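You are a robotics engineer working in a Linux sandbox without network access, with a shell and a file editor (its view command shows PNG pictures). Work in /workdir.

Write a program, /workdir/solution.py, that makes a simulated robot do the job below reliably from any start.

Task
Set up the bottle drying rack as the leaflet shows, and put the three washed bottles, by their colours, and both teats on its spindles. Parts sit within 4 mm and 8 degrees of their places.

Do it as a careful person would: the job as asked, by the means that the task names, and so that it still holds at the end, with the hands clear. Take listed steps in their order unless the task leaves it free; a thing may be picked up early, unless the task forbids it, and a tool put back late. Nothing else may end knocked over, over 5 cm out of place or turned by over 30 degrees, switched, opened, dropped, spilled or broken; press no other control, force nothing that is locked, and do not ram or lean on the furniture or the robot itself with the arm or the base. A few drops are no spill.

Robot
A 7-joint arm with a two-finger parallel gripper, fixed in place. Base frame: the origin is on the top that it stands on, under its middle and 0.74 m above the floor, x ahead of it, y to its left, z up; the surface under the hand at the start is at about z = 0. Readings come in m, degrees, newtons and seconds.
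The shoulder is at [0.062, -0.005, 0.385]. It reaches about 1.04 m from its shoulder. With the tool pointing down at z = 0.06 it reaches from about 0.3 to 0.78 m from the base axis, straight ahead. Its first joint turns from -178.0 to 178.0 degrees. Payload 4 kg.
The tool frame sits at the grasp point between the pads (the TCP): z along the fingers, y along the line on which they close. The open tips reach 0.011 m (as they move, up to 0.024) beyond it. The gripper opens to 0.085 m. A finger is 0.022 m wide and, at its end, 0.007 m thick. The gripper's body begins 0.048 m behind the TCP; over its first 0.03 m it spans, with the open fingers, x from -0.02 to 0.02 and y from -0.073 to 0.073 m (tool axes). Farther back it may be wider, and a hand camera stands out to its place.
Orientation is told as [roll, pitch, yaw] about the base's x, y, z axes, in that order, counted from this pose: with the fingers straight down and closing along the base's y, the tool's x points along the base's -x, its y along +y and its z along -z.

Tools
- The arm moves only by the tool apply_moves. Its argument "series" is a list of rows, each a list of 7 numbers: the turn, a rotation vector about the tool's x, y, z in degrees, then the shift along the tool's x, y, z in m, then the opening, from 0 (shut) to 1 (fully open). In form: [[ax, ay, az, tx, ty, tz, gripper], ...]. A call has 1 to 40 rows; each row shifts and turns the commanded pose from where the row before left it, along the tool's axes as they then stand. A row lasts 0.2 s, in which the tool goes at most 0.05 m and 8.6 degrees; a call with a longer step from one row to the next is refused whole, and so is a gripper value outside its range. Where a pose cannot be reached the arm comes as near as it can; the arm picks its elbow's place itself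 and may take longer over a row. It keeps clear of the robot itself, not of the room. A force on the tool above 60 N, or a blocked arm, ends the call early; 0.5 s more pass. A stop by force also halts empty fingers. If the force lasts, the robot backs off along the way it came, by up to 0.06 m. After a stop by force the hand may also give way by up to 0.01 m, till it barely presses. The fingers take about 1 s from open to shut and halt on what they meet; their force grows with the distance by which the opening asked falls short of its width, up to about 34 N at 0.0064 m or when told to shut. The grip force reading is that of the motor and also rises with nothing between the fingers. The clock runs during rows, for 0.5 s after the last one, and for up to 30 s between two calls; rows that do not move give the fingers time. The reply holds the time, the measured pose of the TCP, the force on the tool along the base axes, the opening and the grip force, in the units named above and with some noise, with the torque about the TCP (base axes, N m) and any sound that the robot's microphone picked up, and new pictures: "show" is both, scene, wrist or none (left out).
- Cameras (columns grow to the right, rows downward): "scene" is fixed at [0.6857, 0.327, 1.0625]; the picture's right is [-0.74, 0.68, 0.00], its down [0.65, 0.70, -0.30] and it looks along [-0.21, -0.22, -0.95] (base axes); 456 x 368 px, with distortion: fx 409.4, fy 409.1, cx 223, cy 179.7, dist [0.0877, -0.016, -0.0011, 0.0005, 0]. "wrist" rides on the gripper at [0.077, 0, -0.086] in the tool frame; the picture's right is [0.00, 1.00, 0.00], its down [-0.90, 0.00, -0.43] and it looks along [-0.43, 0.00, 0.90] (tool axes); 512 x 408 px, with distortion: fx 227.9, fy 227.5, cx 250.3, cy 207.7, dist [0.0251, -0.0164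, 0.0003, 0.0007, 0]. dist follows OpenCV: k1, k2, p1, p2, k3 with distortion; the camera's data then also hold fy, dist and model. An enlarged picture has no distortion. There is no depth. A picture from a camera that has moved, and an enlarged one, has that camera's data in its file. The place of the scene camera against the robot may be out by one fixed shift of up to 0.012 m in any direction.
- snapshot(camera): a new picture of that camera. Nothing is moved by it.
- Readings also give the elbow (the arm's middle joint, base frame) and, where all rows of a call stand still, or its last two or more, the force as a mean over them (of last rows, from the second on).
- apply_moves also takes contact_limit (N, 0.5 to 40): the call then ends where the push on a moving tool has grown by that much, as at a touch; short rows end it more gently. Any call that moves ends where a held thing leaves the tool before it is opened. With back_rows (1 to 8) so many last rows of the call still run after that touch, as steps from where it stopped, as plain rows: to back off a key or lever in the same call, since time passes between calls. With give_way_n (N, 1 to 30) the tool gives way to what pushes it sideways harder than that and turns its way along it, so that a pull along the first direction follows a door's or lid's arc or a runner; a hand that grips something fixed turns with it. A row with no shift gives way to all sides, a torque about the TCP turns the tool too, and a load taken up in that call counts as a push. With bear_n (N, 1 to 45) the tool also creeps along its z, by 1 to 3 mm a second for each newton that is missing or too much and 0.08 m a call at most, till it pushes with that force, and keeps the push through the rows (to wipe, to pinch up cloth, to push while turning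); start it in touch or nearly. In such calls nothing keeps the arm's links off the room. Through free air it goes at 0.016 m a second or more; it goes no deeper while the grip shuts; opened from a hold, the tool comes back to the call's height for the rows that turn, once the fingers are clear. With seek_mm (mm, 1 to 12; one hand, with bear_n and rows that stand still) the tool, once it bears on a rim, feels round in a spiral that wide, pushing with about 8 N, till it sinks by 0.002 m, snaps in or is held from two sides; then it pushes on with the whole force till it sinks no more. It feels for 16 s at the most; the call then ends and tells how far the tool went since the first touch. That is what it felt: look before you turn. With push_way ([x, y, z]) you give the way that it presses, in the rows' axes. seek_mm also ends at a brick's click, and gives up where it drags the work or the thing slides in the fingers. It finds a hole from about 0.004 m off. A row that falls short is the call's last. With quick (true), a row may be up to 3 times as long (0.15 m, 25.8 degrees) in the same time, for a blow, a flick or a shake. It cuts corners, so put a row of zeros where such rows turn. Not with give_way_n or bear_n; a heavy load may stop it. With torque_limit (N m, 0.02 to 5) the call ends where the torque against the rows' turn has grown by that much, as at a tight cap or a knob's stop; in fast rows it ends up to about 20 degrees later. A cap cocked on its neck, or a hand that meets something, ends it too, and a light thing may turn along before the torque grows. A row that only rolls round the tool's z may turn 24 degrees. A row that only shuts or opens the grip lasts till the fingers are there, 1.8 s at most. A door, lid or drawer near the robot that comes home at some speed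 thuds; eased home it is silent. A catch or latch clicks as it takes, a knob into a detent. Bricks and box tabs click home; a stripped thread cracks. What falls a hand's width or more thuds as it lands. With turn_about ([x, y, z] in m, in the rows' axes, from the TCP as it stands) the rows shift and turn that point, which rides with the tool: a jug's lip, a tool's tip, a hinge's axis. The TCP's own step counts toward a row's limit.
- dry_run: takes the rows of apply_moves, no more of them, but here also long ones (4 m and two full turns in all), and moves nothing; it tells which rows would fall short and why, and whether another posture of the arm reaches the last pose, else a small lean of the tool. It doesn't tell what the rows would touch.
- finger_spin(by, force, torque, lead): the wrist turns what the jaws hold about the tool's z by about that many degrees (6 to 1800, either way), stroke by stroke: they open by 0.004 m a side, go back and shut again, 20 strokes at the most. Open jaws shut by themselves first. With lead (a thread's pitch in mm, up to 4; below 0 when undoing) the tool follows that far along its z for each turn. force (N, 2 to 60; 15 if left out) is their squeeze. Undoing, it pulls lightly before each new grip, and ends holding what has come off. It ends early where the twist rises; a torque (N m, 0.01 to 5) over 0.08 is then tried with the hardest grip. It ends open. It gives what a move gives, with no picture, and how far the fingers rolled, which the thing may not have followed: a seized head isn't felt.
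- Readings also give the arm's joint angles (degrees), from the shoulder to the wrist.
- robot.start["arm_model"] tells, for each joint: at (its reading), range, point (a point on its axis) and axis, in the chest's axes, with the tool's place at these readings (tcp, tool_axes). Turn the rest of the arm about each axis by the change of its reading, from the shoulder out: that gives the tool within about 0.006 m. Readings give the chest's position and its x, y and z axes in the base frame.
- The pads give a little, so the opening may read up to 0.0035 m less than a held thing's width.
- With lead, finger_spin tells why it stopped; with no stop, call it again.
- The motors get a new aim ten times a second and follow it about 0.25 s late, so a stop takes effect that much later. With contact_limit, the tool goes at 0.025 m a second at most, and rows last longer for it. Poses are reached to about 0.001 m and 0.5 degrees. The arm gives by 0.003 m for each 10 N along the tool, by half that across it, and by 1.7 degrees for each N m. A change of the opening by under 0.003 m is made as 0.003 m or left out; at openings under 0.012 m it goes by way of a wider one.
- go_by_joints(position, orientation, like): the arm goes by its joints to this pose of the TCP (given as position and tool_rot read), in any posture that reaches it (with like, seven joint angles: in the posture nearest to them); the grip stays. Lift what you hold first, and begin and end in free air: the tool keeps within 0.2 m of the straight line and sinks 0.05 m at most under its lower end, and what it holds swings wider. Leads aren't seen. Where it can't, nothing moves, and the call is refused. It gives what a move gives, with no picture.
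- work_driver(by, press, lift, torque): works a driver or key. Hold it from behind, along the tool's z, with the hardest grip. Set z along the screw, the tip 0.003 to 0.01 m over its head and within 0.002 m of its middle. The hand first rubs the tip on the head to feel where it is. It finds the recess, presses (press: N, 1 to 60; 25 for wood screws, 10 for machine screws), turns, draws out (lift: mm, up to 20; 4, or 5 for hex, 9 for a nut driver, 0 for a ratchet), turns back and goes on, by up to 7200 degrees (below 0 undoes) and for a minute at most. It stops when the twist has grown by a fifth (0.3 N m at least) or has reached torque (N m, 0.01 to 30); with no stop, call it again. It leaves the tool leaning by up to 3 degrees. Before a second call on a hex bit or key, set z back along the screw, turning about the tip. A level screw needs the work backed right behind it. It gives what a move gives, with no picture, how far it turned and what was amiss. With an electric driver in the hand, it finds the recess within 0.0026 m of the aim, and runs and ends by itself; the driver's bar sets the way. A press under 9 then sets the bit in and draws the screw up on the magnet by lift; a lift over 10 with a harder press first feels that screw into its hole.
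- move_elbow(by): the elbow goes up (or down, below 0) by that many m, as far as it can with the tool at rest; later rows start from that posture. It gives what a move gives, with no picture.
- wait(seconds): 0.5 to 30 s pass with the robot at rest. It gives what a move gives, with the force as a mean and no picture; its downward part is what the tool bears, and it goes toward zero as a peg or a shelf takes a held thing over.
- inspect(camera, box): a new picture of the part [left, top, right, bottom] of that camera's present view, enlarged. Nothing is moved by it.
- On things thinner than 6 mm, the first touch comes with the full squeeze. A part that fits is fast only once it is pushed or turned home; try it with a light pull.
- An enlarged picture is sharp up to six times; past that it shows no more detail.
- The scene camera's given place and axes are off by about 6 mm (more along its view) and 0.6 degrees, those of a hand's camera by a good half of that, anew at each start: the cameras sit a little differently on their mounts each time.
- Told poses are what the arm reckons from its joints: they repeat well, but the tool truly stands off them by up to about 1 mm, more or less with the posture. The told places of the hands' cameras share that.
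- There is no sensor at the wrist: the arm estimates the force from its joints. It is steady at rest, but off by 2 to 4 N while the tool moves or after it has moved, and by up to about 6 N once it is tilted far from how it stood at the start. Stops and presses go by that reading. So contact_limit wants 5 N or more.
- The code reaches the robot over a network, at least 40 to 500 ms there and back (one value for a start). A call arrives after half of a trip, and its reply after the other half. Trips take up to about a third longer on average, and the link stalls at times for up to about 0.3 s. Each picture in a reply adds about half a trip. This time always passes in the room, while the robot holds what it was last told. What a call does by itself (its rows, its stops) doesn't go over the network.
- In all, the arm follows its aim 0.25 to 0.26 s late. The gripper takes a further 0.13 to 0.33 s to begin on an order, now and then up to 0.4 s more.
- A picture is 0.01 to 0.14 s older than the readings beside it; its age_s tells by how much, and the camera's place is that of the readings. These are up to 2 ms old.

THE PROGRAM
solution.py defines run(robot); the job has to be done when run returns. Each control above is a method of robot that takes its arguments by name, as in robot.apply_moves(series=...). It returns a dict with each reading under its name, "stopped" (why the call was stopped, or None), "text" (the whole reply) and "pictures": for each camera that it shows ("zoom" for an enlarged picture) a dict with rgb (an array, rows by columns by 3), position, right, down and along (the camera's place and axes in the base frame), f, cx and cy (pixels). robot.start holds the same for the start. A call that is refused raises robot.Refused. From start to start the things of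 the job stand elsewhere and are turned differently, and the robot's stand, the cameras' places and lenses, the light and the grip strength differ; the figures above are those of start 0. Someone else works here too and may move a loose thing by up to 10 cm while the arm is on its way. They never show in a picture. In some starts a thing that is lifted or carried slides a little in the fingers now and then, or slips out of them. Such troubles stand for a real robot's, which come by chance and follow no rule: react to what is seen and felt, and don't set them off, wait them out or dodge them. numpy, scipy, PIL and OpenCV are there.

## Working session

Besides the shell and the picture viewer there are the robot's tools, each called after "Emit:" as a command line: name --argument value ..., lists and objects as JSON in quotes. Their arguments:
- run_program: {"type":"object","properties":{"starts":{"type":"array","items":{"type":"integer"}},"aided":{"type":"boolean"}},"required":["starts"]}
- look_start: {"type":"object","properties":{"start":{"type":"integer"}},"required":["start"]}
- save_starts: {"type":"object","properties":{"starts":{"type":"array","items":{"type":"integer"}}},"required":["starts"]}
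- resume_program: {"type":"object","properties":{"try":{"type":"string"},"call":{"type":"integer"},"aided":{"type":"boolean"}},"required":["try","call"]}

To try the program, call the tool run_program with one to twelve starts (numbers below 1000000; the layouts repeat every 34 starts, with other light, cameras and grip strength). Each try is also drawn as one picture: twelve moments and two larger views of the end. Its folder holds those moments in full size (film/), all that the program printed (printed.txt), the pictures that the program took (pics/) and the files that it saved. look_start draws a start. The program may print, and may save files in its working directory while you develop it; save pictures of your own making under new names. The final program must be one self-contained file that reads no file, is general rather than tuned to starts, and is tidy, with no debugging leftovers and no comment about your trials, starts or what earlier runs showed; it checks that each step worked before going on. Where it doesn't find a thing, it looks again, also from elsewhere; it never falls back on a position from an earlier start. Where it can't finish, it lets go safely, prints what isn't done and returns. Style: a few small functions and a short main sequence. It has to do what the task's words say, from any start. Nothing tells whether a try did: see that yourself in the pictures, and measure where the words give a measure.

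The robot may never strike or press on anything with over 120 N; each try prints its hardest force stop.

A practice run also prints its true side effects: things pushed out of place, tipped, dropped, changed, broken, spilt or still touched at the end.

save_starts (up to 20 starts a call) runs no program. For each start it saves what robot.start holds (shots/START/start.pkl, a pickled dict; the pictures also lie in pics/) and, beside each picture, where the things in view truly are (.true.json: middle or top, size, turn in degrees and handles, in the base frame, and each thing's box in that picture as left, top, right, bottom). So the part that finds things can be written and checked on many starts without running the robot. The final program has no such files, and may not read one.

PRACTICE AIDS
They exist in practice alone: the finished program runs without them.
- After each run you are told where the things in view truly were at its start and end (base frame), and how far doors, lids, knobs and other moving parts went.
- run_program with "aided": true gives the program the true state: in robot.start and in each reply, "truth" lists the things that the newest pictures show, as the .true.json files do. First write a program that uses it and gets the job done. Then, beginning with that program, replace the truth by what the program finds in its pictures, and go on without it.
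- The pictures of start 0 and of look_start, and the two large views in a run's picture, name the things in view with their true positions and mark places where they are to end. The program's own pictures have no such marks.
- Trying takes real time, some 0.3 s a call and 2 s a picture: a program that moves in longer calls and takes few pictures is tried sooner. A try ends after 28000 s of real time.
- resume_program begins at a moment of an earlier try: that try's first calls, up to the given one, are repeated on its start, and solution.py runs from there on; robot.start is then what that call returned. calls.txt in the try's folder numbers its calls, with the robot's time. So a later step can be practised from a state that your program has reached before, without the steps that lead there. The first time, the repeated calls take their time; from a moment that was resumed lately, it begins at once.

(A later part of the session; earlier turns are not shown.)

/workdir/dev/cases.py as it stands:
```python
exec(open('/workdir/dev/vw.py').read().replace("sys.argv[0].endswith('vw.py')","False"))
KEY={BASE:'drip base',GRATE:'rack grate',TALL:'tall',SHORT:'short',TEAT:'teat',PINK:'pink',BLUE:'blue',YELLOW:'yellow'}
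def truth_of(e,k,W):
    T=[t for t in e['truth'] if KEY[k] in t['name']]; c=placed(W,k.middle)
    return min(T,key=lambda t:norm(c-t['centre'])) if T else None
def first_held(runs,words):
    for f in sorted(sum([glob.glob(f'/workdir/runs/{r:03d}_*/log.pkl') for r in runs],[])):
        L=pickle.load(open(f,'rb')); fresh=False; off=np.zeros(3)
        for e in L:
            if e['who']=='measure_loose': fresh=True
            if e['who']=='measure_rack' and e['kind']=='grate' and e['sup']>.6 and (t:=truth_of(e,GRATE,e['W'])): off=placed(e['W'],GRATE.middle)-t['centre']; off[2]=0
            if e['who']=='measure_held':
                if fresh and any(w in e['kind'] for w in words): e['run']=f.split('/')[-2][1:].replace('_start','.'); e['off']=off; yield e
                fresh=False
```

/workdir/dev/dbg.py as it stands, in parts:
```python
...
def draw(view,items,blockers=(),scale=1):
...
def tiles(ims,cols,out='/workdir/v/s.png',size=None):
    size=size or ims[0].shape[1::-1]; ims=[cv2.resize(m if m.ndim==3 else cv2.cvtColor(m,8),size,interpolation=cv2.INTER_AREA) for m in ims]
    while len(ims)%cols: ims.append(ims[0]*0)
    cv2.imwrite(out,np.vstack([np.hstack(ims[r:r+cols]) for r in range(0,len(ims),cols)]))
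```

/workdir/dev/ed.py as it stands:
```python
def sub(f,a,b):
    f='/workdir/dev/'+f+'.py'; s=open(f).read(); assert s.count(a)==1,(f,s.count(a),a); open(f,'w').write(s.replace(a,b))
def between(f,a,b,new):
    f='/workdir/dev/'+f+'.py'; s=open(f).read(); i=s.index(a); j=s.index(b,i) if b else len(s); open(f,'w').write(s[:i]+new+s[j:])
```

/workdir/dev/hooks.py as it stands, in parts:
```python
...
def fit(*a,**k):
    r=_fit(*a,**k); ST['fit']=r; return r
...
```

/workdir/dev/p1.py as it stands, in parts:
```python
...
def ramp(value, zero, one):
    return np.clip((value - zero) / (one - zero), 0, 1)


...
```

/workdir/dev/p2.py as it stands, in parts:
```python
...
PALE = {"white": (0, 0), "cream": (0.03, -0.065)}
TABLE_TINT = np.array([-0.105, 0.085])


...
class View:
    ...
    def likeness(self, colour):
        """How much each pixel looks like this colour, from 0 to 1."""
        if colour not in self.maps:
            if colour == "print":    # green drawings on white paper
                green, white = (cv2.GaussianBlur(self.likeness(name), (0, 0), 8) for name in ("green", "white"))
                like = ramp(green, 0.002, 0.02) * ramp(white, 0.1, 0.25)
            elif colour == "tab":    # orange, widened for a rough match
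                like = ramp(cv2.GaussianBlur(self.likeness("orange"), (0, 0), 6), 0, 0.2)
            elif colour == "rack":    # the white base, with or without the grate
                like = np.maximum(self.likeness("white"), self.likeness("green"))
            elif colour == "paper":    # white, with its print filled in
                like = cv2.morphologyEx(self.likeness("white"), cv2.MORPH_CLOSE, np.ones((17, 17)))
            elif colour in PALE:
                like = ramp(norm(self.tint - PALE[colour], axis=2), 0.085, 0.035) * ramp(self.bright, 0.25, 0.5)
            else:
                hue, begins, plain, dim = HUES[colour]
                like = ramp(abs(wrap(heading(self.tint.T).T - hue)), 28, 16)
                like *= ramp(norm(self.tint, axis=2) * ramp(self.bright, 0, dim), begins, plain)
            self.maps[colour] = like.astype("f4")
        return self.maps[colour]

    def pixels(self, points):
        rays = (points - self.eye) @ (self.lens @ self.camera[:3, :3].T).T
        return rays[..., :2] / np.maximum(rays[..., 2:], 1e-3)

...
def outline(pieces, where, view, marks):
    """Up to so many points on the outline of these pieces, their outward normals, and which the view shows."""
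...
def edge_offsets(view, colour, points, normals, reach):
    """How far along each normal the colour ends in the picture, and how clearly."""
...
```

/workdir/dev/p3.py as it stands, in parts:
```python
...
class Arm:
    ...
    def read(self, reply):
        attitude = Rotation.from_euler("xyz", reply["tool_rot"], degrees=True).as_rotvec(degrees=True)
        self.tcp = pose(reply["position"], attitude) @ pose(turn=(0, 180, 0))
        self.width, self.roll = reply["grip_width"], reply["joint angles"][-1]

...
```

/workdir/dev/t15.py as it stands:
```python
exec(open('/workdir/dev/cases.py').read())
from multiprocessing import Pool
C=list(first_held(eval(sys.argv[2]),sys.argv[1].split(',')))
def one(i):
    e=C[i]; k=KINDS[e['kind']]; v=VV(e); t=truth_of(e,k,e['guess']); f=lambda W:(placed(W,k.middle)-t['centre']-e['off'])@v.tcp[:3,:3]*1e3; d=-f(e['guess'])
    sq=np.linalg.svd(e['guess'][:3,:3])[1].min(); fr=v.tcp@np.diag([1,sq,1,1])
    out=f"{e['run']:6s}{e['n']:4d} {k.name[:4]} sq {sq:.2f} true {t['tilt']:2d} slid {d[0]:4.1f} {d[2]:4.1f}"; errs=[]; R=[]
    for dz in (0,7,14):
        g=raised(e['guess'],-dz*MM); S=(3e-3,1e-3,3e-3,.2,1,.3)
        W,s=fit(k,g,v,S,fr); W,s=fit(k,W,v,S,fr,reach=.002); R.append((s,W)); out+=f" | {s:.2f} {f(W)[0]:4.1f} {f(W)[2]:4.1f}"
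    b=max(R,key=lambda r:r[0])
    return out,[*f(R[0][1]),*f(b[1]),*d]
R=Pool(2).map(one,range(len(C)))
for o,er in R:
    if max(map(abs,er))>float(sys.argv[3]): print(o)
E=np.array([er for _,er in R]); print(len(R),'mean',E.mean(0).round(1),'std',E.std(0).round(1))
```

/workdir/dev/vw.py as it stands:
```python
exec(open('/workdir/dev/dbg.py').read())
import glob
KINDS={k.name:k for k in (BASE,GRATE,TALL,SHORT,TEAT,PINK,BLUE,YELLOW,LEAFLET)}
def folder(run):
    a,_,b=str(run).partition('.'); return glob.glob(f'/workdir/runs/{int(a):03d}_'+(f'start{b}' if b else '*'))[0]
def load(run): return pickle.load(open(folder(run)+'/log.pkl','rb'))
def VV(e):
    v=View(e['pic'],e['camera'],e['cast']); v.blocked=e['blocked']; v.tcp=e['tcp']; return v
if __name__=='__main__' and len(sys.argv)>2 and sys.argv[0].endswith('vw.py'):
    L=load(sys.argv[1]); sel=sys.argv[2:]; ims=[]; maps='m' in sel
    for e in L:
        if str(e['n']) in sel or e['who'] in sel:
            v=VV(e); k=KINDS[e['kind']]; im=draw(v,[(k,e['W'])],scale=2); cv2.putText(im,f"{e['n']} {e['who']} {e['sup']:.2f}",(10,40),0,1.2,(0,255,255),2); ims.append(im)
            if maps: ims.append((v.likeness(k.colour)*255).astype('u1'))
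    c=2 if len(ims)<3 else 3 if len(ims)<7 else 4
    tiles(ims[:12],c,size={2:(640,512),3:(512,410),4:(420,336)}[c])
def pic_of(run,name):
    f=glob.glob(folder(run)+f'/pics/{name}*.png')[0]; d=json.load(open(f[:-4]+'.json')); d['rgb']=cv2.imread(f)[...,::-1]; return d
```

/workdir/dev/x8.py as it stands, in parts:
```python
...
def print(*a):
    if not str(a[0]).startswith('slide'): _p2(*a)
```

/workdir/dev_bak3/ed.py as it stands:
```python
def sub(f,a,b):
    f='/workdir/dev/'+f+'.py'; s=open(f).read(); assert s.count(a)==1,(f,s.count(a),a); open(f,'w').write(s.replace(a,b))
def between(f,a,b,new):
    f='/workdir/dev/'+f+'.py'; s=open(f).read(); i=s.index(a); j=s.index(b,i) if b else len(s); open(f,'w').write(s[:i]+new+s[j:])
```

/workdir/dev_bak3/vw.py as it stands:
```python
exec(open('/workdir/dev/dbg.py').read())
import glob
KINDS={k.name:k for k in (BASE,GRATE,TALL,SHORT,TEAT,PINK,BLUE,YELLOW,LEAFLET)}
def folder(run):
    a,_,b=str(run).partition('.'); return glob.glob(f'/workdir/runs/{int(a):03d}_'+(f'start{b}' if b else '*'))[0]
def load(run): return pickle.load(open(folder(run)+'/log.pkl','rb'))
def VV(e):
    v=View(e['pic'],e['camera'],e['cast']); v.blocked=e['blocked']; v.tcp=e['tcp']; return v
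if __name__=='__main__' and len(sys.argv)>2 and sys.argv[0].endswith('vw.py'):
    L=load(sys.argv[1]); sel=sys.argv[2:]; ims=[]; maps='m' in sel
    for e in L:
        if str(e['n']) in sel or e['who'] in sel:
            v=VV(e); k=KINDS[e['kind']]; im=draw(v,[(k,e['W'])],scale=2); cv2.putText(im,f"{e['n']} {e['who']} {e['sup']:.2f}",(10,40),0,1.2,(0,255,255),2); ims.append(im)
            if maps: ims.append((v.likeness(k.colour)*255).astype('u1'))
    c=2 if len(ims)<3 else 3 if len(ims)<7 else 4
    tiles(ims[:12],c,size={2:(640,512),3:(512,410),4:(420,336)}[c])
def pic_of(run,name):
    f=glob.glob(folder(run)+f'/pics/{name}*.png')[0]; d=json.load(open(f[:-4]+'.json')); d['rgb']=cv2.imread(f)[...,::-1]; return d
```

```bash
cd /workdir; cat > dev/t16.py <<'EOF'
exec(open('/workdir/dev/cases.py').read())
ims=[]
for run,n in (('25.26',71),('23.11',71),('23.2',91)):
    e=[e for e in load(run) if e['n']==n][0]; k=KINDS[e['kind']]; v=VV(e)
    W,s=fit(k,e['guess'],v,(3e-3,1e-3,3e-3,.2,1,.3),v.tcp)
    im=draw(v,[(k,W)],scale=2); P,N,sh=outline(k.pieces,e['guess'],v,300); P,N=P[sh],N[sh]; o,c=edge_offsets(v,k.colour,P,N,.005)
    for q,cc in zip(v.pixels(P+o[:,None]*N)*2+.5,c):
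        if cc>.3: cv2.circle(im,tuple(np.round(q).astype(int)),2,(0,255,255),-1)
    for q in v.pixels(P)*2+.5: cv2.circle(im,tuple(np.round(q).astype(int)),1,(255,0,0),-1)
    ims.append(im[60:760,300:760])
tiles(ims,3)
EOF
python3 dev/t16.py; grep "sits *teat" runs/025_start17/dev.txt runs/025_start10/dev.txt | cut -c1-150 | head -14
```

```text
runs/025_start17/dev.txt:  [296] sits          teat          sup 0.72 moved [ 1.3 -0.2  2.8] err [-2.8  3.  -0.2] lean 2.9/12
runs/025_start17/dev.txt:  [316] sits          teat          sup 0.94 moved [-0.4 -0.6  1. ] err [0.  0.9 0.8] lean 0.1/0
runs/025_start17/dev.txt:  [328] sits          teat          sup 0.88 moved [ 1.7 -1.2  4.1] err [-1.4  3.2  1.1] lean 1.4/12
runs/025_start17/dev.txt:  [330] sits          teat          sup 0.99 moved [-0.  -0.3  1.8] err [1.  1.2 1.5] lean 1.1/0
runs/025_start17/dev.txt:  [334] sits          teat          sup 0.99 moved [ 0.9 -1.1  3.1] err [-2.1  3.9  0.1] lean 2.2/12
runs/025_start10/dev.txt:  [263] sits          teat          sup 1.00 moved [1.2 1.2 1.1] err [ 0.8 -0.2  1. ] lean 1.6/0
runs/025_start10/dev.txt:  [320] sits          teat          sup 0.81 moved [ 5.6 -0.4  4.8] err [-5.2 -0.   1.9] lean 1.7/20
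runs/025_start10/dev.txt:  [334] sits          teat          sup 0.99 moved [0.3 1.7 2.1] err [1.2 0.5 2.1] lean 1.4/0
runs/025_start10/dev.txt:  [336] sits          teat          sup 0.99 moved [ 5.  -0.4  1.9] err [-5.9  0.2 -1. ] lean 0.5/20
runs/025_start10/dev.txt:  [340] sits          teat          sup 0.61 moved [8.3 1.3 1.1] err [-2.7  1.9 -1.8] lean 0.4/20
runs/025_start10/dev.txt:  [344] sits          teat          sup 0.69 moved [4.4 1.6 2. ] err [-6.2  1.  -0.8] lean 2.9/20
runs/025_start10/dev.txt:  [348] sits          teat          sup 0.55 moved [7.9 2.1 1.5] err [-3.   2.3 -1.4] lean 0.9/20
runs/025_start10/dev.txt:  [363] sits          teat          sup 0.99 moved [0.4 1.8 2.2] err [1.1 0.4 2.2] lean 1.9/0
runs/025_start10/dev.txt:  [388] sits          teat          sup 0.99 moved [0.4 1.7 2.1] err [0.9 0.3 2.2] lean 1.5/0
```

View /workdir/v/s.png

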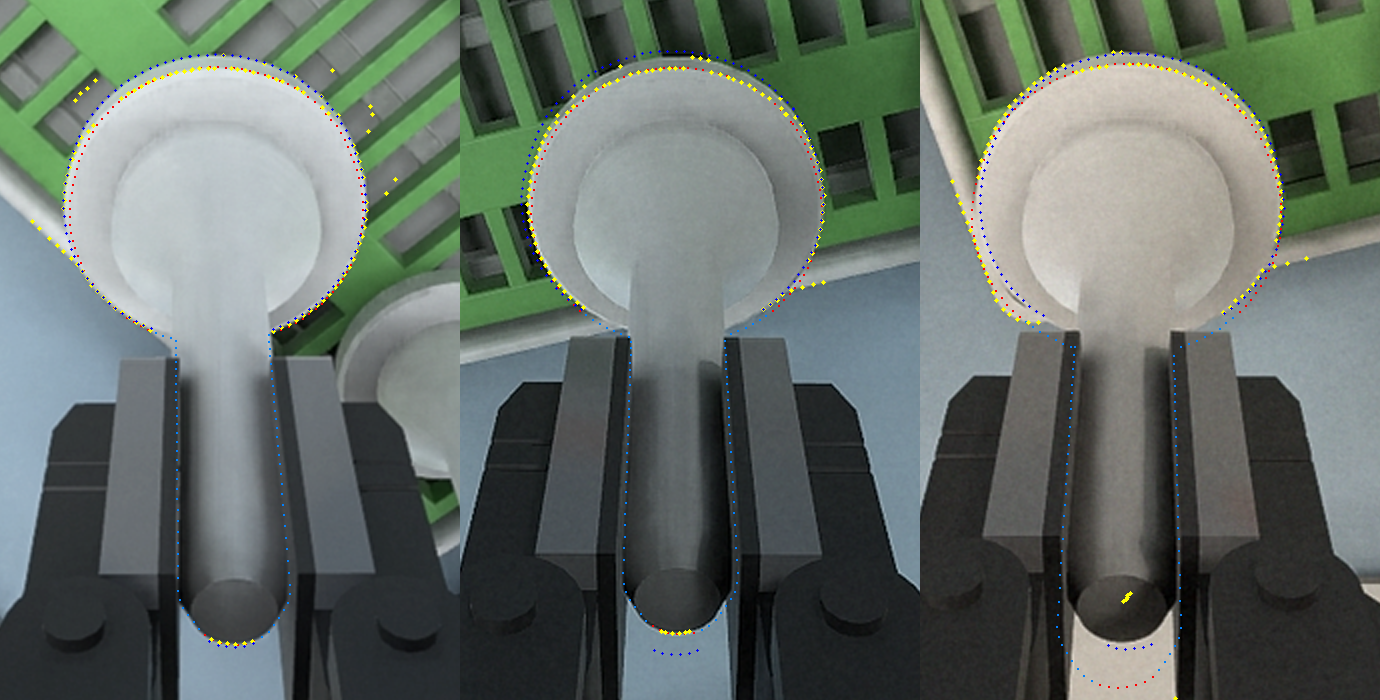

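```bash
cd /workdir; cat > /tmp/e2.py <<'EOF'
exec(open('/workdir/dev/ed.py').read())
sub('p2','''                like = ramp(norm(self.tint - PALE[colour], axis=2), 0.085, 0.035) * ramp(self.bright, 0.25, 0.5)
''','''                off = self.tint - PALE[colour]
                if colour == "white":    # it takes on some of the grate's green
                    off -= np.clip(off @ GREENISH, 0, GL)[..., None] * GREENISH
                like = ramp(norm(off, axis=2), 0.085, 0.035) * ramp(self.bright, 0.25, 0.5)
''')
sub('p2','''TABLE_TINT = np.array([-0.105, 0.085])
''','''TABLE_TINT, GREENISH = np.array([-0.105, 0.085]), np.array([-0.65, -0.76])
import os; GL=float(os.environ.get('GL',.1))
''')
EOF
python3 /tmp/e2.py; for g in 0 0.06 0.12 0.2; do echo GL $g; GL=$g python3 dev/t15.py tall 22,23,24,25 2.0 | cut -c1-100 | grep -v "slid -\?[2-9]"; done; cat dev/t6.py | head -21
```

```text
GL 0
22.24   47 tall sq 1.00 true  1 slid -1.5  4.0 | 0.83  0.4 -0.1 | 0.83  0.4 -0.1 | 0.83  0.4 -0.1
23.11   71 tall sq 1.00 true  0 slid -1.7  3.0 | 0.76 -2.2  2.7 | 0.75 -2.3  2.9 | 0.75 -2.5  3.2
23.2    91 tall sq 1.00 true  0 slid  0.2 -1.5 | 0.62 -0.8 -3.1 | 0.63 -0.8 -2.9 | 0.54 -0.6 -1.1
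23.8    48 tall sq 1.00 true  0 slid  2.0  0.2 | 0.90  0.6 -0.1 | 0.90  0.6 -0.1 | 0.90  0.6 -0.1
23.9    68 tall sq 1.00 true  0 slid  2.0  0.4 | 0.93 -0.5 -0.2 | 0.93 -0.6 -0.2 | 0.93 -0.6 -0.2
24.8    45 tall sq 1.00 true  0 slid  2.9 -0.3 | 0.85 -0.2  0.1 | 0.85 -0.2  0.1 | 0.85 -0.2  0.1
25.1    95 tall sq 1.00 true  1 slid -1.3  2.1 | 0.86  1.2 -0.0 | 0.86  1.2 -0.0 | 0.86  1.2 -0.0
25.26   45 tall sq 1.00 true  0 slid  0.0 -2.3 | 0.78  0.8 -1.3 | 0.78  0.7 -1.2 | 0.78  0.6 -1.0
25.26   71 tall sq 1.00 true  0 slid  0.6 -0.4 | 0.70 -4.2  4.7 | 0.70 -4.3  4.8 | 0.70 -4.3  4.8
62 mean [ 0.3  0.1  0.2  0.3  0.1  0.2  0.1  0.  -0.3] std [0.9 0.5 0.9 0.9 0.5 0.9 1.1 0.7 0.9]
GL 0.06
22.24   47 tall sq 1.00 true  1 slid -1.5  4.0 | 0.77  0.4 -0.1 | 0.76  0.4 -0.1 | 0.76  0.4 -0.1
23.11   71 tall sq 1.00 true  0 slid -1.7  3.0 | 0.91  0.3  0.4 | 0.90  0.3  0.4 | 0.91  0.2  0.4
23.8    48 tall sq 1.00 true  0 slid  2.0  0.2 | 0.90  0.6 -0.1 | 0.90  0.6 -0.1 | 0.90  0.6 -0.1
23.9    68 tall sq 1.00 true  0 slid  2.0  0.4 | 0.94 -0.5 -0.3 | 0.94 -0.5 -0.3 | 0.94 -0.5 -0.3
24.8    45 tall sq 1.00 true  0 slid  2.9 -0.3 | 0.86 -0.2  0.1 | 0.86 -0.3  0.1 | 0.86 -0.2  0.1
25.1    95 tall sq 1.00 true  1 slid -1.3  2.1 | 0.85  1.2 -0.0 | 0.85  1.2 -0.0 | 0.85  1.2 -0.0
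25.26   45 tall sq 1.00 true  0 slid  0.0 -2.3 | 0.69  0.6  0.1 | 0.70  0.5  0.1 | 0.70  0.5  0.2
62 mean [ 0.4  0.1  0.1  0.5  0.1  0.2  0.1  0.  -0.3] std [0.5 0.6 0.3 0.6 0.6 0.3 1.1 0.7 0.9]
GL 0.12
22.24   47 tall sq 1.00 true  1 slid -1.5  4.0 | 0.73  0.4 -0.1 | 0.73  0.4 -0.1 | 0.73  0.4 -0.1
22.7    69 tall sq 1.00 true  1 slid  1.1 -0.4 | 0.76  0.7  0.4 | 0.76  0.7  0.4 | 0.79  3.5  1.5
23.11   71 tall sq 1.00 true  0 slid -1.7  3.0 | 0.91  0.3  0.4 | 0.90  0.3  0.4 | 0.91  0.2  0.4
23.2    91 tall sq 1.00 true  0 slid  0.2 -1.5 | 0.67  0.3  0.3 | 0.68  0.3  0.3 | 0.73  3.7  1.6
23.8    48 tall sq 1.00 true  0 slid  2.0  0.2 | 0.90  0.6 -0.1 | 0.90  0.6 -0.1 | 0.90  0.6 -0.1
23.9    68 tall sq 1.00 true  0 slid  2.0  0.4 | 0.94 -0.5 -0.3 | 0.94 -0.5 -0.3 | 0.94 -0.5 -0.3
24.8    45 tall sq 1.00 true  0 slid  2.9 -0.3 | 0.86 -0.2  0.1 | 0.86 -0.2  0.1 | 0.86 -0.2  0.1
25.1    95 tall sq 1.00 true  1 slid -1.3  2.1 | 0.85  1.2 -0.0 | 0.85  1.2 -0.0 | 0.85  1.2 -0.0
25.26   45 tall sq 1.00 true  0 slid  0.0 -2.3 | 0.69  0.6  0.0 | 0.69  0.6  0.1 | 0.69  0.5  0.2
62 mean [ 0.4  0.1  0.1  0.5  0.1  0.2  0.1  0.  -0.3] std [0.5 0.6 0.3 0.8 0.6 0.4 1.1 0.7 0.9]
GL 0.2
22.24   47 tall sq 1.00 true  1 slid -1.5  4.0 | 0.72  0.4 -0.1 | 0.72  0.4 -0.1 | 0.72  0.4 -0.1
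22.7    69 tall sq 1.00 true  1 slid  1.1 -0.4 | 0.76  0.7  0.3 | 0.76  0.7  0.4 | 0.78  3.5  1.5
23.11   71 tall sq 1.00 true  0 slid -1.7  3.0 | 0.91  0.3  0.4 | 0.91  0.3  0.4 | 0.91  0.2  0.4
23.2    91 tall sq 1.00 true  0 slid  0.2 -1.5 | 0.67  0.3  0.3 | 0.67  0.3  0.3 | 0.74  3.7  1.6
23.8    48 tall sq 1.00 true  0 slid  2.0  0.2 | 0.90  0.6 -0.1 | 0.90  0.6 -0.1 | 0.90  0.6 -0.1
23.9    68 tall sq 1.00 true  0 slid  2.0  0.4 | 0.94 -0.5 -0.3 | 0.94 -0.5 -0.3 | 0.94 -0.5 -0.3
24.8    45 tall sq 1.00 true  0 slid  2.9 -0.3 | 0.86 -0.2  0.1 | 0.86 -0.2  0.1 | 0.86 -0.2  0.1
25.1    95 tall sq 1.00 true  1 slid -1.3  2.1 | 0.85  1.2 -0.0 | 0.85  1.2 -0.0 | 0.85  1.2 -0.0
25.26   45 tall sq 1.00 true  0 slid  0.0 -2.3 | 0.66  0.6  0.1 | 0.66  0.5  0.1 | 0.66  0.5  0.2
62 mean [ 0.4  0.1  0.1  0.6  0.1  0.2  0.1  0.  -0.3] std [0.5 0.6 0.3 0.8 0.6 0.4 1.1 0.7 0.9]
exec(open('/workdir/dev/dbg.py').read())
def shot(s,cam):
    st=pickle.load(open(f'shots/{s}/start.pkl','rb')); T=sum((json.load(open(f'shots/{s}/pics/000_{c}.true.json'))['things'] for c in('scene','wrist')),[])
    return st['pictures'][cam],list({(t['name'],*t['centre']):t for t in T}.values())
KEY={BASE:'drip base',GRATE:'rack grate',TALL:'tall',SHORT:'short',TEAT:'teat',PINK:'pink',BLUE:'blue',YELLOW:'yellow',LEAFLET:'leaflet'}
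cam=sys.argv[1]; tm={k:0 for k in KEY}; ims=[]; miss={k:[] for k in KEY}; false={k:[] for k in KEY}; err={k:[] for k in KEY}
for s in range(34):
    pic,T=shot(s,cam); cast=colour_cast(pic); v=View(pic,camera_pose(pic),cast); items=[]
    for k in KEY:
        t0=time.time(); F=search(k,v); tm[k]+=time.time()-t0
        P=np.array([t['centre'][:2] for t in T if KEY[k] in t['name']]).reshape(-1,2); hit=0
        for W in F:
            d=norm(P-W[:2,3],axis=1).min() if len(P) else 9
            if d<.04: hit+=1; err[k].append(d)
            elif len(P) or k is not LEAFLET: false[k].append(s)
            else: hit+=1
        if hit<(3 if k is TALL else 2 if k in(SHORT,TEAT) else 1): miss[k].append(s)
        items+=[(k,W) for W in F if k in (LEAFLET,BASE)]
    ims.append(draw(v,items))
for k in KEY: print(k.name,'%.2fs'%(tm[k]/34),'miss',miss[k],'false',false[k],'err %.3f'%max(err[k]))
tiles([ims[i] for i in (miss[LEAFLET]+false[LEAFLET]+list(range(20,34)))[:15]],5,size=(380,307))
```

```bash
cd /workdir; sed -i 's/^import os; GL=.*$//; s/GREENISH, 0, GL)/GREENISH, 0, 0.07)/' dev/p2.py; python3 - <<'EOF'
s=open('/workdir/dev/p2.py').read().replace("-0.76])\n\n\n\n","-0.76])\n\n\n"); open('/workdir/dev/p2.py','w').write(s)
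EOF
tail -8 runs/025_start3/calls.txt | cut -c1-200; tail -14 runs/025_start3/dev.txt | head -5 | cut -c1-150; grep -B4 -A3 "fell short" runs/025_start13/dev.txt | cut -c1-150; ls runs/025_start3/film | tail -3; python3 - <<'EOF'
import pickle,numpy as np
st=pickle.load(open('/workdir/shots/3/start.pkl','rb')); print(st['arm_model']); print(st['joint angles'],st['elbow'])
EOF
```

```text
237 357.1 s inspect
238 358.5 s apply_moves
239 363.4 s apply_moves
240 365.4 s apply_moves
241 373.3 s apply_moves
242 374.5 s apply_moves
243 375.7 s apply_moves
244 379.0 s apply_moves
  [235] grip 65.6 0.0
  [237] measure_loose pink bottle   sup 1.00 moved [-0.2 -0.1  0.1] err [ 0.2 -2.4 -1.8] lean 0.0/0
  [239] lower left -0.8 F [0.6, 2.5, 4.4] stop False stance [-27.3 876.2  94.    6.6  -0.1 -33.9] j7 21.4
  [240] grip 51.2 38.3
t=373.3 STOP stopped in row 35: the arm was blocked (upper arm on something outside); the commanded pose is now the measured one [ 143.7 -363.4  203.8
  [170] sits          pink bottle   sup 0.90 moved [-1.9 -0.2 -0.5] err [-0.3 -0.4 -0.3] lean 0.2/0
== blue bottle t=314.6 call 170
  [173] measure_loose blue bottle   sup 1.00 moved [-0.7  0.6  1.3] err [-0.6 -0.1 -0.7] lean 0.1/0
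  [174] grip 66.3 0.1
Setback: the arm fell short
  [176] grip 80.3 0.1
  [178] measure_rack  drip base     sup 0.99 moved [1.5 0.4 0.4] err [-0.6 -0.5 -0.1] lean 0.2/0 yaw -0.3
  [179] measure_rack  drip base     sup 0.99 moved [-0.2 -0.   0.4] err [-0.8 -0.5 -0.1] lean 0.1/0 yaw -0.3
09_268s.png
10_318s.png
11_379s.png
{'at': [19.39, 35.22, 51.54, 88.38, -28.78, 70.46, -143.22], 'range': [[-175.0, 175.0], [-126.0, 126.0], [-175.0, 175.0], [2.0, 145.0], [-175.0, 175.0], [-117.0, 117.0], [-175.0, 175.0]], 'point': [[0.06, 0.0, -0.1283], [0.0618, -0.0051, 0.0], [0.1784, 0.0292, 0.1719], [0.2953, 0.0746, 0.3409], [0.4551, -0.0379, 0.2681], [0.5351, -0.0975, 0.2325], [0.5353, -0.097, 0.0651]], 'axis': [[0.0, 0.0, 1.0], [-0.332, 0.9433, 0.0], [-0.544, -0.1915, -0.8169], [0.3968, 0.7991, -0.4516], [-0.7544, 0.5642, 0.3355], [0.5995, 0.8004, 0.0022], [-0.0004, -0.0024, 1.0]], 'slides': [False, False, False, False, False, False, False], 'tcp': [0.5353, -0.0966, -0.077], 'tool_axes': [[-1.0, 0.001, -0.0004], [0.001, 1.0, 0.0024], [0.0004, 0.0024, -1.0]]}
[19.4, 35.2, 51.5, 88.4, -28.8, 70.5, -143.2] [0.2952, 0.0749, 0.7261]
```

View /workdir/runs/025_start3/film.png

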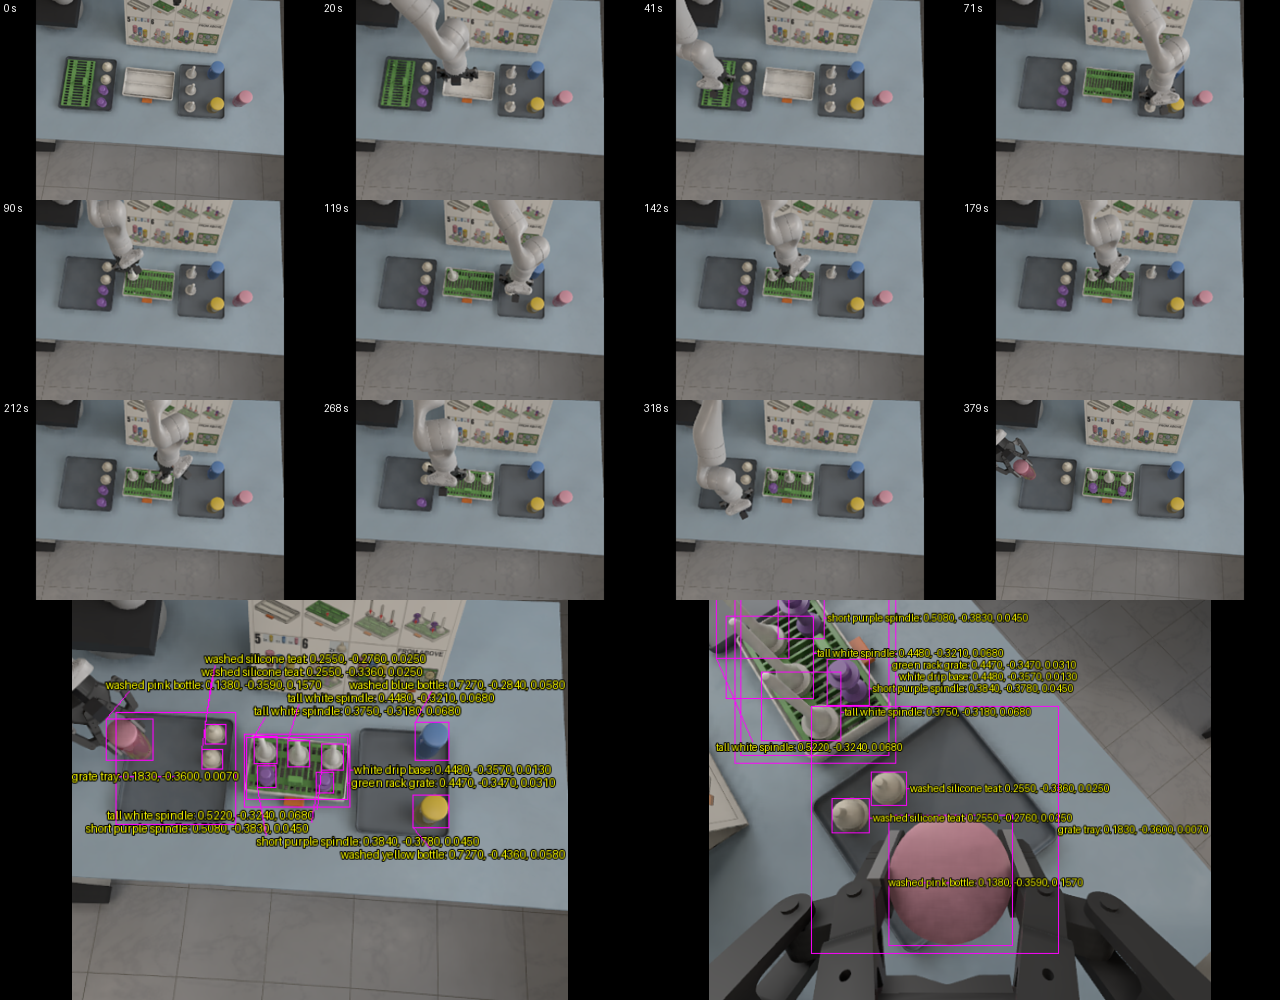

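```bash
cd /workdir; cat > solution.py <<'EOF'
def run(robot):
    s=robot.start; print(s['position'],s['tool_rot'],s['joint angles'],s['elbow'])
    r=robot.move_elbow(by=0.2); print(r['joint angles'],r['elbow'],r['text'][:200])
EOF
python3 - <<'EOF'
import cv2,numpy as np
ims=[cv2.imread(f'/workdir/shots/{s}/pics/000_scene.png') for s in (0,2,6,10,13,17,30,3)]
cv2.imwrite('/workdir/v/s.png',cv2.resize(np.vstack([np.hstack(ims[:4]),np.hstack(ims[4:])]),None,fx=.7,fy=.7,interpolation=cv2.INTER_AREA))
EOF
```

```text
(no output)
```

Emit:
resume_program --try "025_start3" --call 241

```text
start 3: the program ran to its end; ended at 376 s after 1 calls; force stops 0; side effects: rack bottle0 is still touched; picture: runs/027_start3/film.png
truly, at the start (base frame, m): white drip base middle [0.448, -0.356, 0.013], turned -2.0 degrees; green rack grate middle [0.139, -0.36, 0.022], turned 90.0 degrees; tall white spindle middle [0.634, -0.436, 0.051], turned 0.0 degrees; tall white spindle middle [0.634, -0.36, 0.051], turned 0.0 degrees; tall white spindle middle [0.634, -0.284, 0.051], turned 0.0 degrees; short purple spindle middle [0.255, -0.446, 0.028], turned 0.0 degrees; short purple spindle middle [0.255, -0.392, 0.028], turned 0.0 degrees; washed pink bottle middle [0.839, -0.399, 0.054], turned -11.0 degrees; washed blue bottle middle [0.727, -0.284, 0.058], turned 0.0 degrees; washed yellow bottle middle [0.727, -0.436, 0.058], turned 0.0 degrees; washed silicone teat middle [0.255, -0.336, 0.025], turned 0.0 degrees; washed silicone teat middle [0.255, -0.276, 0.025], turned 0.0 degrees; bottle rack leaflet middle [0.542, -0.071, 0.133], turned -2.0 degrees; washed bottle tray middle [0.682, -0.36, 0.007], turned 0.0 degrees
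truly, at the end (base frame, m): white drip base middle [0.448, -0.357, 0.013], turned -2.0 degrees; green rack grate middle [0.447, -0.347, 0.031], turned -2.0 degrees; tall white spindle middle [0.375, -0.318, 0.068], turned 27.0 degrees; tall white spindle middle [0.448, -0.321, 0.068], turned 58.0 degrees; tall white spindle middle [0.522, -0.324, 0.068], turned 59.0 degrees; short purple spindle middle [0.508, -0.383, 0.045], turned -4.0 degrees; short purple spindle middle [0.384, -0.378, 0.045], turned -16.0 degrees; washed pink bottle middle [0.142, -0.363, 0.163], turned -25.0 degrees; washed blue bottle middle [0.727, -0.284, 0.058], turned 0.0 degrees; washed yellow bottle middle [0.727, -0.436, 0.058], turned 0.0 degrees; washed silicone teat middle [0.255, -0.336, 0.025], turned 0.0 degrees; washed silicone teat middle [0.255, -0.276, 0.025], turned 0.0 degrees; grate tray middle [0.183, -0.36, 0.007], turned 0.0 degrees
[0.1437, -0.3633, 0.2037] [2.6, 33.7, 146.3] [-143.1, 41.3, -59.0, 138.4, -69.5, -6.2, 133.7] [-0.164, -0.1567, 0.7048]
[-140.1, 37.9, -53.3, 138.2, -25.6, -1.6, 89.6] [-0.14, -0.157, 0.72] time: 376.2
position: [0.1435, -0.3629, 0.2038]
tool_rot: [2.4, 33.6, 146.4]
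contact_force: [1.4, 1.5, 3.4]
ft_torque: [-0.05, 0.38, -0.09]
grip_width: 0.0508
gripper_force: 37.9
joint angles: [-140.1
```

View /workdir/v/s.png

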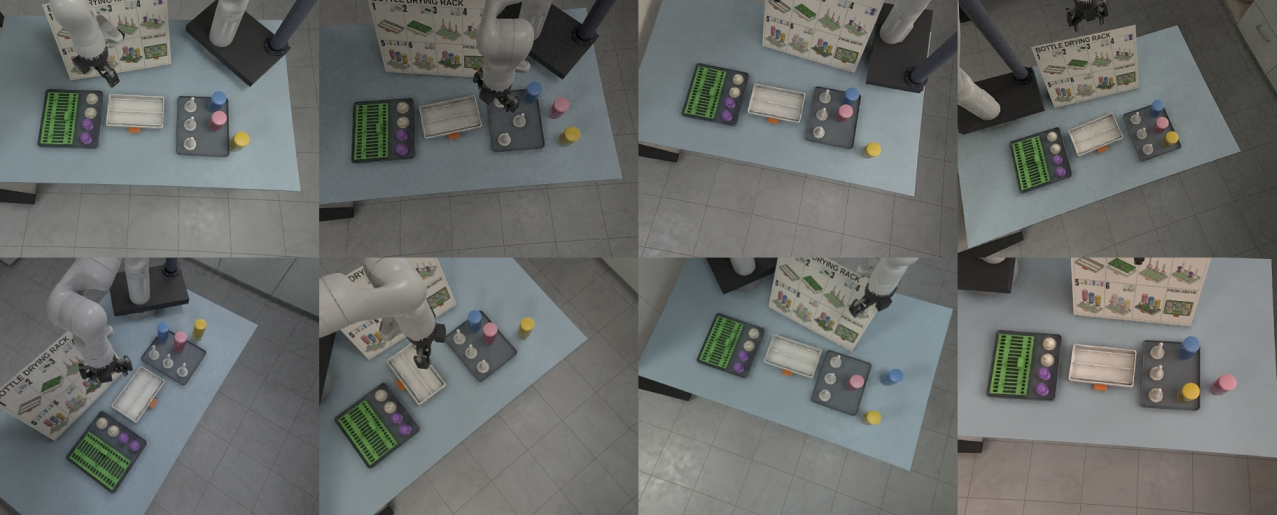

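```bash
cd /workdir; wc -l dev/p*.py dev/hooks.py; cat dev/p1.py
```

```text
  206 dev/p1.py
  230 dev/p2.py
  194 dev/p3.py
  385 dev/p4.py
   37 dev/plan.py
   99 dev/hooks.py
 1151 total
"""Set up the bottle drying rack as its leaflet shows.

Every part has a small model made of convex pieces. The outline of a model is matched to the
pictures to find a loose part, to see how it lies in the fingers and to check how it sits.
Poses are 4 x 4 matrices in the robot's base frame; lengths are in m and angles in degrees.
"""
from dataclasses import dataclass
from itertools import product

import cv2
import numpy as np
from numpy.linalg import inv, norm
from scipy.optimize import least_squares
from scipy.spatial import ConvexHull
from scipy.spatial.transform import Rotation

MM = 0.001
UP = np.array([0.0, 0.0, 1.0])
FLOOR = 2 * MM    # midway between the table and a tray's floor


class Setback(Exception):
    """Something went amiss that calls for another look and another attempt."""


# ---------------------------------------------------------------- geometry

def pose(place=(0, 0, 0), turn=(0, 0, 0)):
    """The pose with this place and this rotation vector."""
    matrix = np.eye(4)
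    matrix[:3, :3] = Rotation.from_rotvec(turn, degrees=True).as_matrix()
    matrix[:3, 3] = place
    return matrix


def raised(matrix, height):
    return pose(height * UP) @ matrix


def at_height(matrix, height):
    return raised(matrix, height - matrix[2, 3])


def spun(matrix, angle):
    """The pose turned about the vertical through its origin."""
    return pose(matrix[:3, 3], angle * UP) @ pose(-matrix[:3, 3]) @ matrix


def apart(first, second):
    return norm(first[:3, 3] - second[:3, 3])


def turn_of(matrix):
    return Rotation.from_matrix(matrix[:3, :3]).as_rotvec(degrees=True)


def placed(matrix, points):
    return np.asarray(points) @ matrix[:3, :3].T + matrix[:3, 3]


def unit(vectors):
    return vectors / np.maximum(norm(vectors, axis=-1, keepdims=True), 1e-12)


def wrap(angle):
    return (angle + 180) % 360 - 180


def heading(vector):
    return np.degrees(np.arctan2(vector[1], vector[0]))


def lean(matrix):
    """The angle between a part's axis and the vertical."""
    return np.degrees(np.arccos(np.clip(matrix[2, 2], -1, 1)))


def ramp(value, zero, one):
    return np.clip((value - zero) / (one - zero), 0, 1)


# ---------------------------------------------------------------- the parts (sizes in mm)

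def lathe(*profile, at=(0, 0), flats=(0, 0)):
    """A round piece from (radius, height) pairs; flats stretch it into a rounded box."""
    angles = np.radians(np.arange(4.5, 360, 9))
    ring = np.c_[np.cos(angles), np.sin(angles)]
    return MM * np.vstack([np.c_[at + np.sign(ring) * flats + radius * ring, np.full(len(ring), height)]
                           for radius, height in profile])


def block(x, y, z):
    return MM * np.array(list(product(x, y, z)), float)


def skin(piece, spacing):
    """Points all over a convex piece, about this far apart, the outermost among them."""
    count = int(np.ptp(piece, axis=0).max() / spacing) + 2
    weights = np.array([(a, b, count - a - b) for a in range(count + 1) for b in range(count + 1 - a)]) / count
    points = (weights @ piece[ConvexHull(piece).simplices]).reshape(-1, 3)
    outward = abs((points - piece.min(0)) / np.ptp(piece, axis=0) - 0.5).sum(1)
    points = points[np.argsort(-outward)]
    return points[np.unique(np.round(points / spacing), axis=0, return_index=True)[1]]


@dataclass(eq=False)
class Kind:
    name: str
    colour: str
    pieces: list
    grip_at: tuple = (0, 0, 0)    # the spot that the pads close on
    stand_off: float = 0          # how far behind that spot the TCP stays
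    width: float = 0              # between the fingers there
    spare: float = 14 * MM        # by how much the fingers open wider to take it
    soft: bool = False            # whether the grip squashes it
    entry: float = 0              # how far the part goes down over or into its seat
    dim_below: float = -1         # edges under this height lie in shadow
    plain: float = 0.36           # the contrast along its outline from which it counts as seen
    sure: float = 0.5             # the share of its outline that a close view has to show
    round: bool = True
    marks: tuple = None           # a second colour that tells front from back: (colour, points)

    def __post_init__(self):
        self.points = np.vstack(self.pieces)
        self.middle = (self.points.min(0) + self.points.max(0)) / 2
        self.half = np.ptp(self.points, axis=0) / 2
        self.size = self.half[:2].mean()
        self.body = self.pieces if self.round else self.pieces[:1]
        self.cloud = np.vstack([skin(piece, 7 * MM + self.size / 15) for piece in self.pieces])


def box_of(kind):
    return block(*np.c_[kind.middle - kind.half, kind.middle + kind.half] / MM)


def top_of(kind, where):
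    return placed(where, kind.points)[:, 2].max()


def bottom_of(kind, where):
    return placed(where, kind.points)[:, 2].min()


def spins_freely(kind, where):
    """Whether the part looks the same from all sides, being round and upright."""
    return kind.round and lean(where) < 8


REAR_PEGS = [(-74, 27), (0, 27), (74, 27)]
FRONT_PEGS = [(-62, -33), (62, -33)]

TAB = block((-12, 0, 12), (-80, -76), [10])
DRAWINGS = MM * np.array([(x, 0.53 * z - 96, z) for x, z in (
    (-57, 180), (49, 160), (143, 163), (-160, 38), (-58, 42), (44, 51), (152, 51))])

BASE = Kind("drip base", "rack", round=False, plain=0.25, marks=("tab", TAB), pieces=[
    lathe((4, 0), (7, 1), (8, 4), (8, 23.5), (7.5, 24.6), (6.5, 25), flats=(102, 57))])
GRATE = Kind("grate", "green", round=False, plain=0.17, dim_below=7 * MM,
             grip_at=(0, -33 * MM, 24 * MM), stand_off=12 * MM, width=14 * MM, entry=12 * MM, pieces=[
    *[block((-105, 105), y, (0, 8)) for y in ((-60, -52), (-41, -25), (19, 35), (52, 60))],
    *[block((x - 2, x + 2), (-60, 60), (0, 8)) for x in np.linspace(-103, 103, 17)],
    *[lathe((5, 8), (5, 19), (4, 20), at=peg) for peg in REAR_PEGS + FRONT_PEGS],
    lathe((2, 8), (2, 34), (0.5, 36), at=(0, -33), flats=(14, 5))])
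GRATE.body = [block((-105, 105), (-60, 60), (0, 8))]
TALL = Kind("tall spindle", "white",
            grip_at=(0, 0, 72 * MM), stand_off=12 * MM, width=12 * MM, entry=12 * MM, pieces=[
    lathe((23, 0), (24, 1), (24, 7), (23, 8)), lathe((16, 8), (16, 16), (6.5, 28)),
    lathe((6.5, 28), (5.5, 91), (4, 94))])
SHORT = Kind("short spindle", "purple",
             grip_at=(0, 0, 37 * MM), stand_off=6 * MM, width=38 * MM, entry=12 * MM, pieces=[
    lathe((16, 0), (17, 1), (17, 8), (9, 12)), lathe((9, 12), (7.9, 32)),
    lathe((7.9, 32), (19, 35), (19, 39)), lathe((11.5, 39), (11.5, 46), (9.6, 48))])
TEAT = Kind("teat", "cream", soft=True,
            grip_at=(0, 0, 35 * MM), stand_off=18 * MM, width=12 * MM, entry=8 * MM, pieces=[
    lathe((23.1, 0), (23.1, 3)), lathe((18.7, 3), (18.6, 13), (16.7, 18), (11.5, 23), (6, 28)),
    lathe((6, 28), (6.2, 37), (4, 41))])
PINK, BLUE, YELLOW = (
    Kind(f"{colour} bottle", colour, grip_at=(0, 0, 90 * MM), width=52 * MM, entry=86 * MM, sure=0.33, pieces=[
        lathe((20, 0), (20, 16)), lathe((20, 16), (26, 30), (26, 106), (24, 108))])
    for colour in ("pink", "blue", "yellow"))
LEAFLET = Kind("leaflet", "paper", round=False, plain=0.1, marks=("print", DRAWINGS), pieces=[
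    MM * np.array([(x, y, z) for x in (-210, 210) for y, z in ((-96, 0), (44, 265), (96, 0))])])

GRATE_IN_BASE = pose((0, 0, 13 * MM))


@dataclass(eq=False)
class Step:
    kind: Kind
    seat: np.ndarray    # in the axes of the seated grate, whose handle and the base's tab are toward -y

    def __iter__(self):
        return iter((self.kind, self.seat))


STEPS = [Step(kind, pose(MM * np.array([*peg, height]))) for kind, peg, height in [
    (GRATE, (0, 0), 0),
    *[(TALL, peg, 8) for peg in REAR_PEGS],
    *[(SHORT, peg, 8) for peg in FRONT_PEGS],
    *[(bottle, peg, 16) for bottle, peg in zip((PINK, BLUE, YELLOW), REAR_PEGS)],
    *[(TEAT, peg, 47.5) for peg in FRONT_PEGS]]]


def covered(step, steps):
    """Whether the part of one of the steps sits over that of this step."""
    return any(norm((other.seat - step.seat)[:2, 3]) < MM < (other.seat - step.seat)[2, 3] for other in steps)
```

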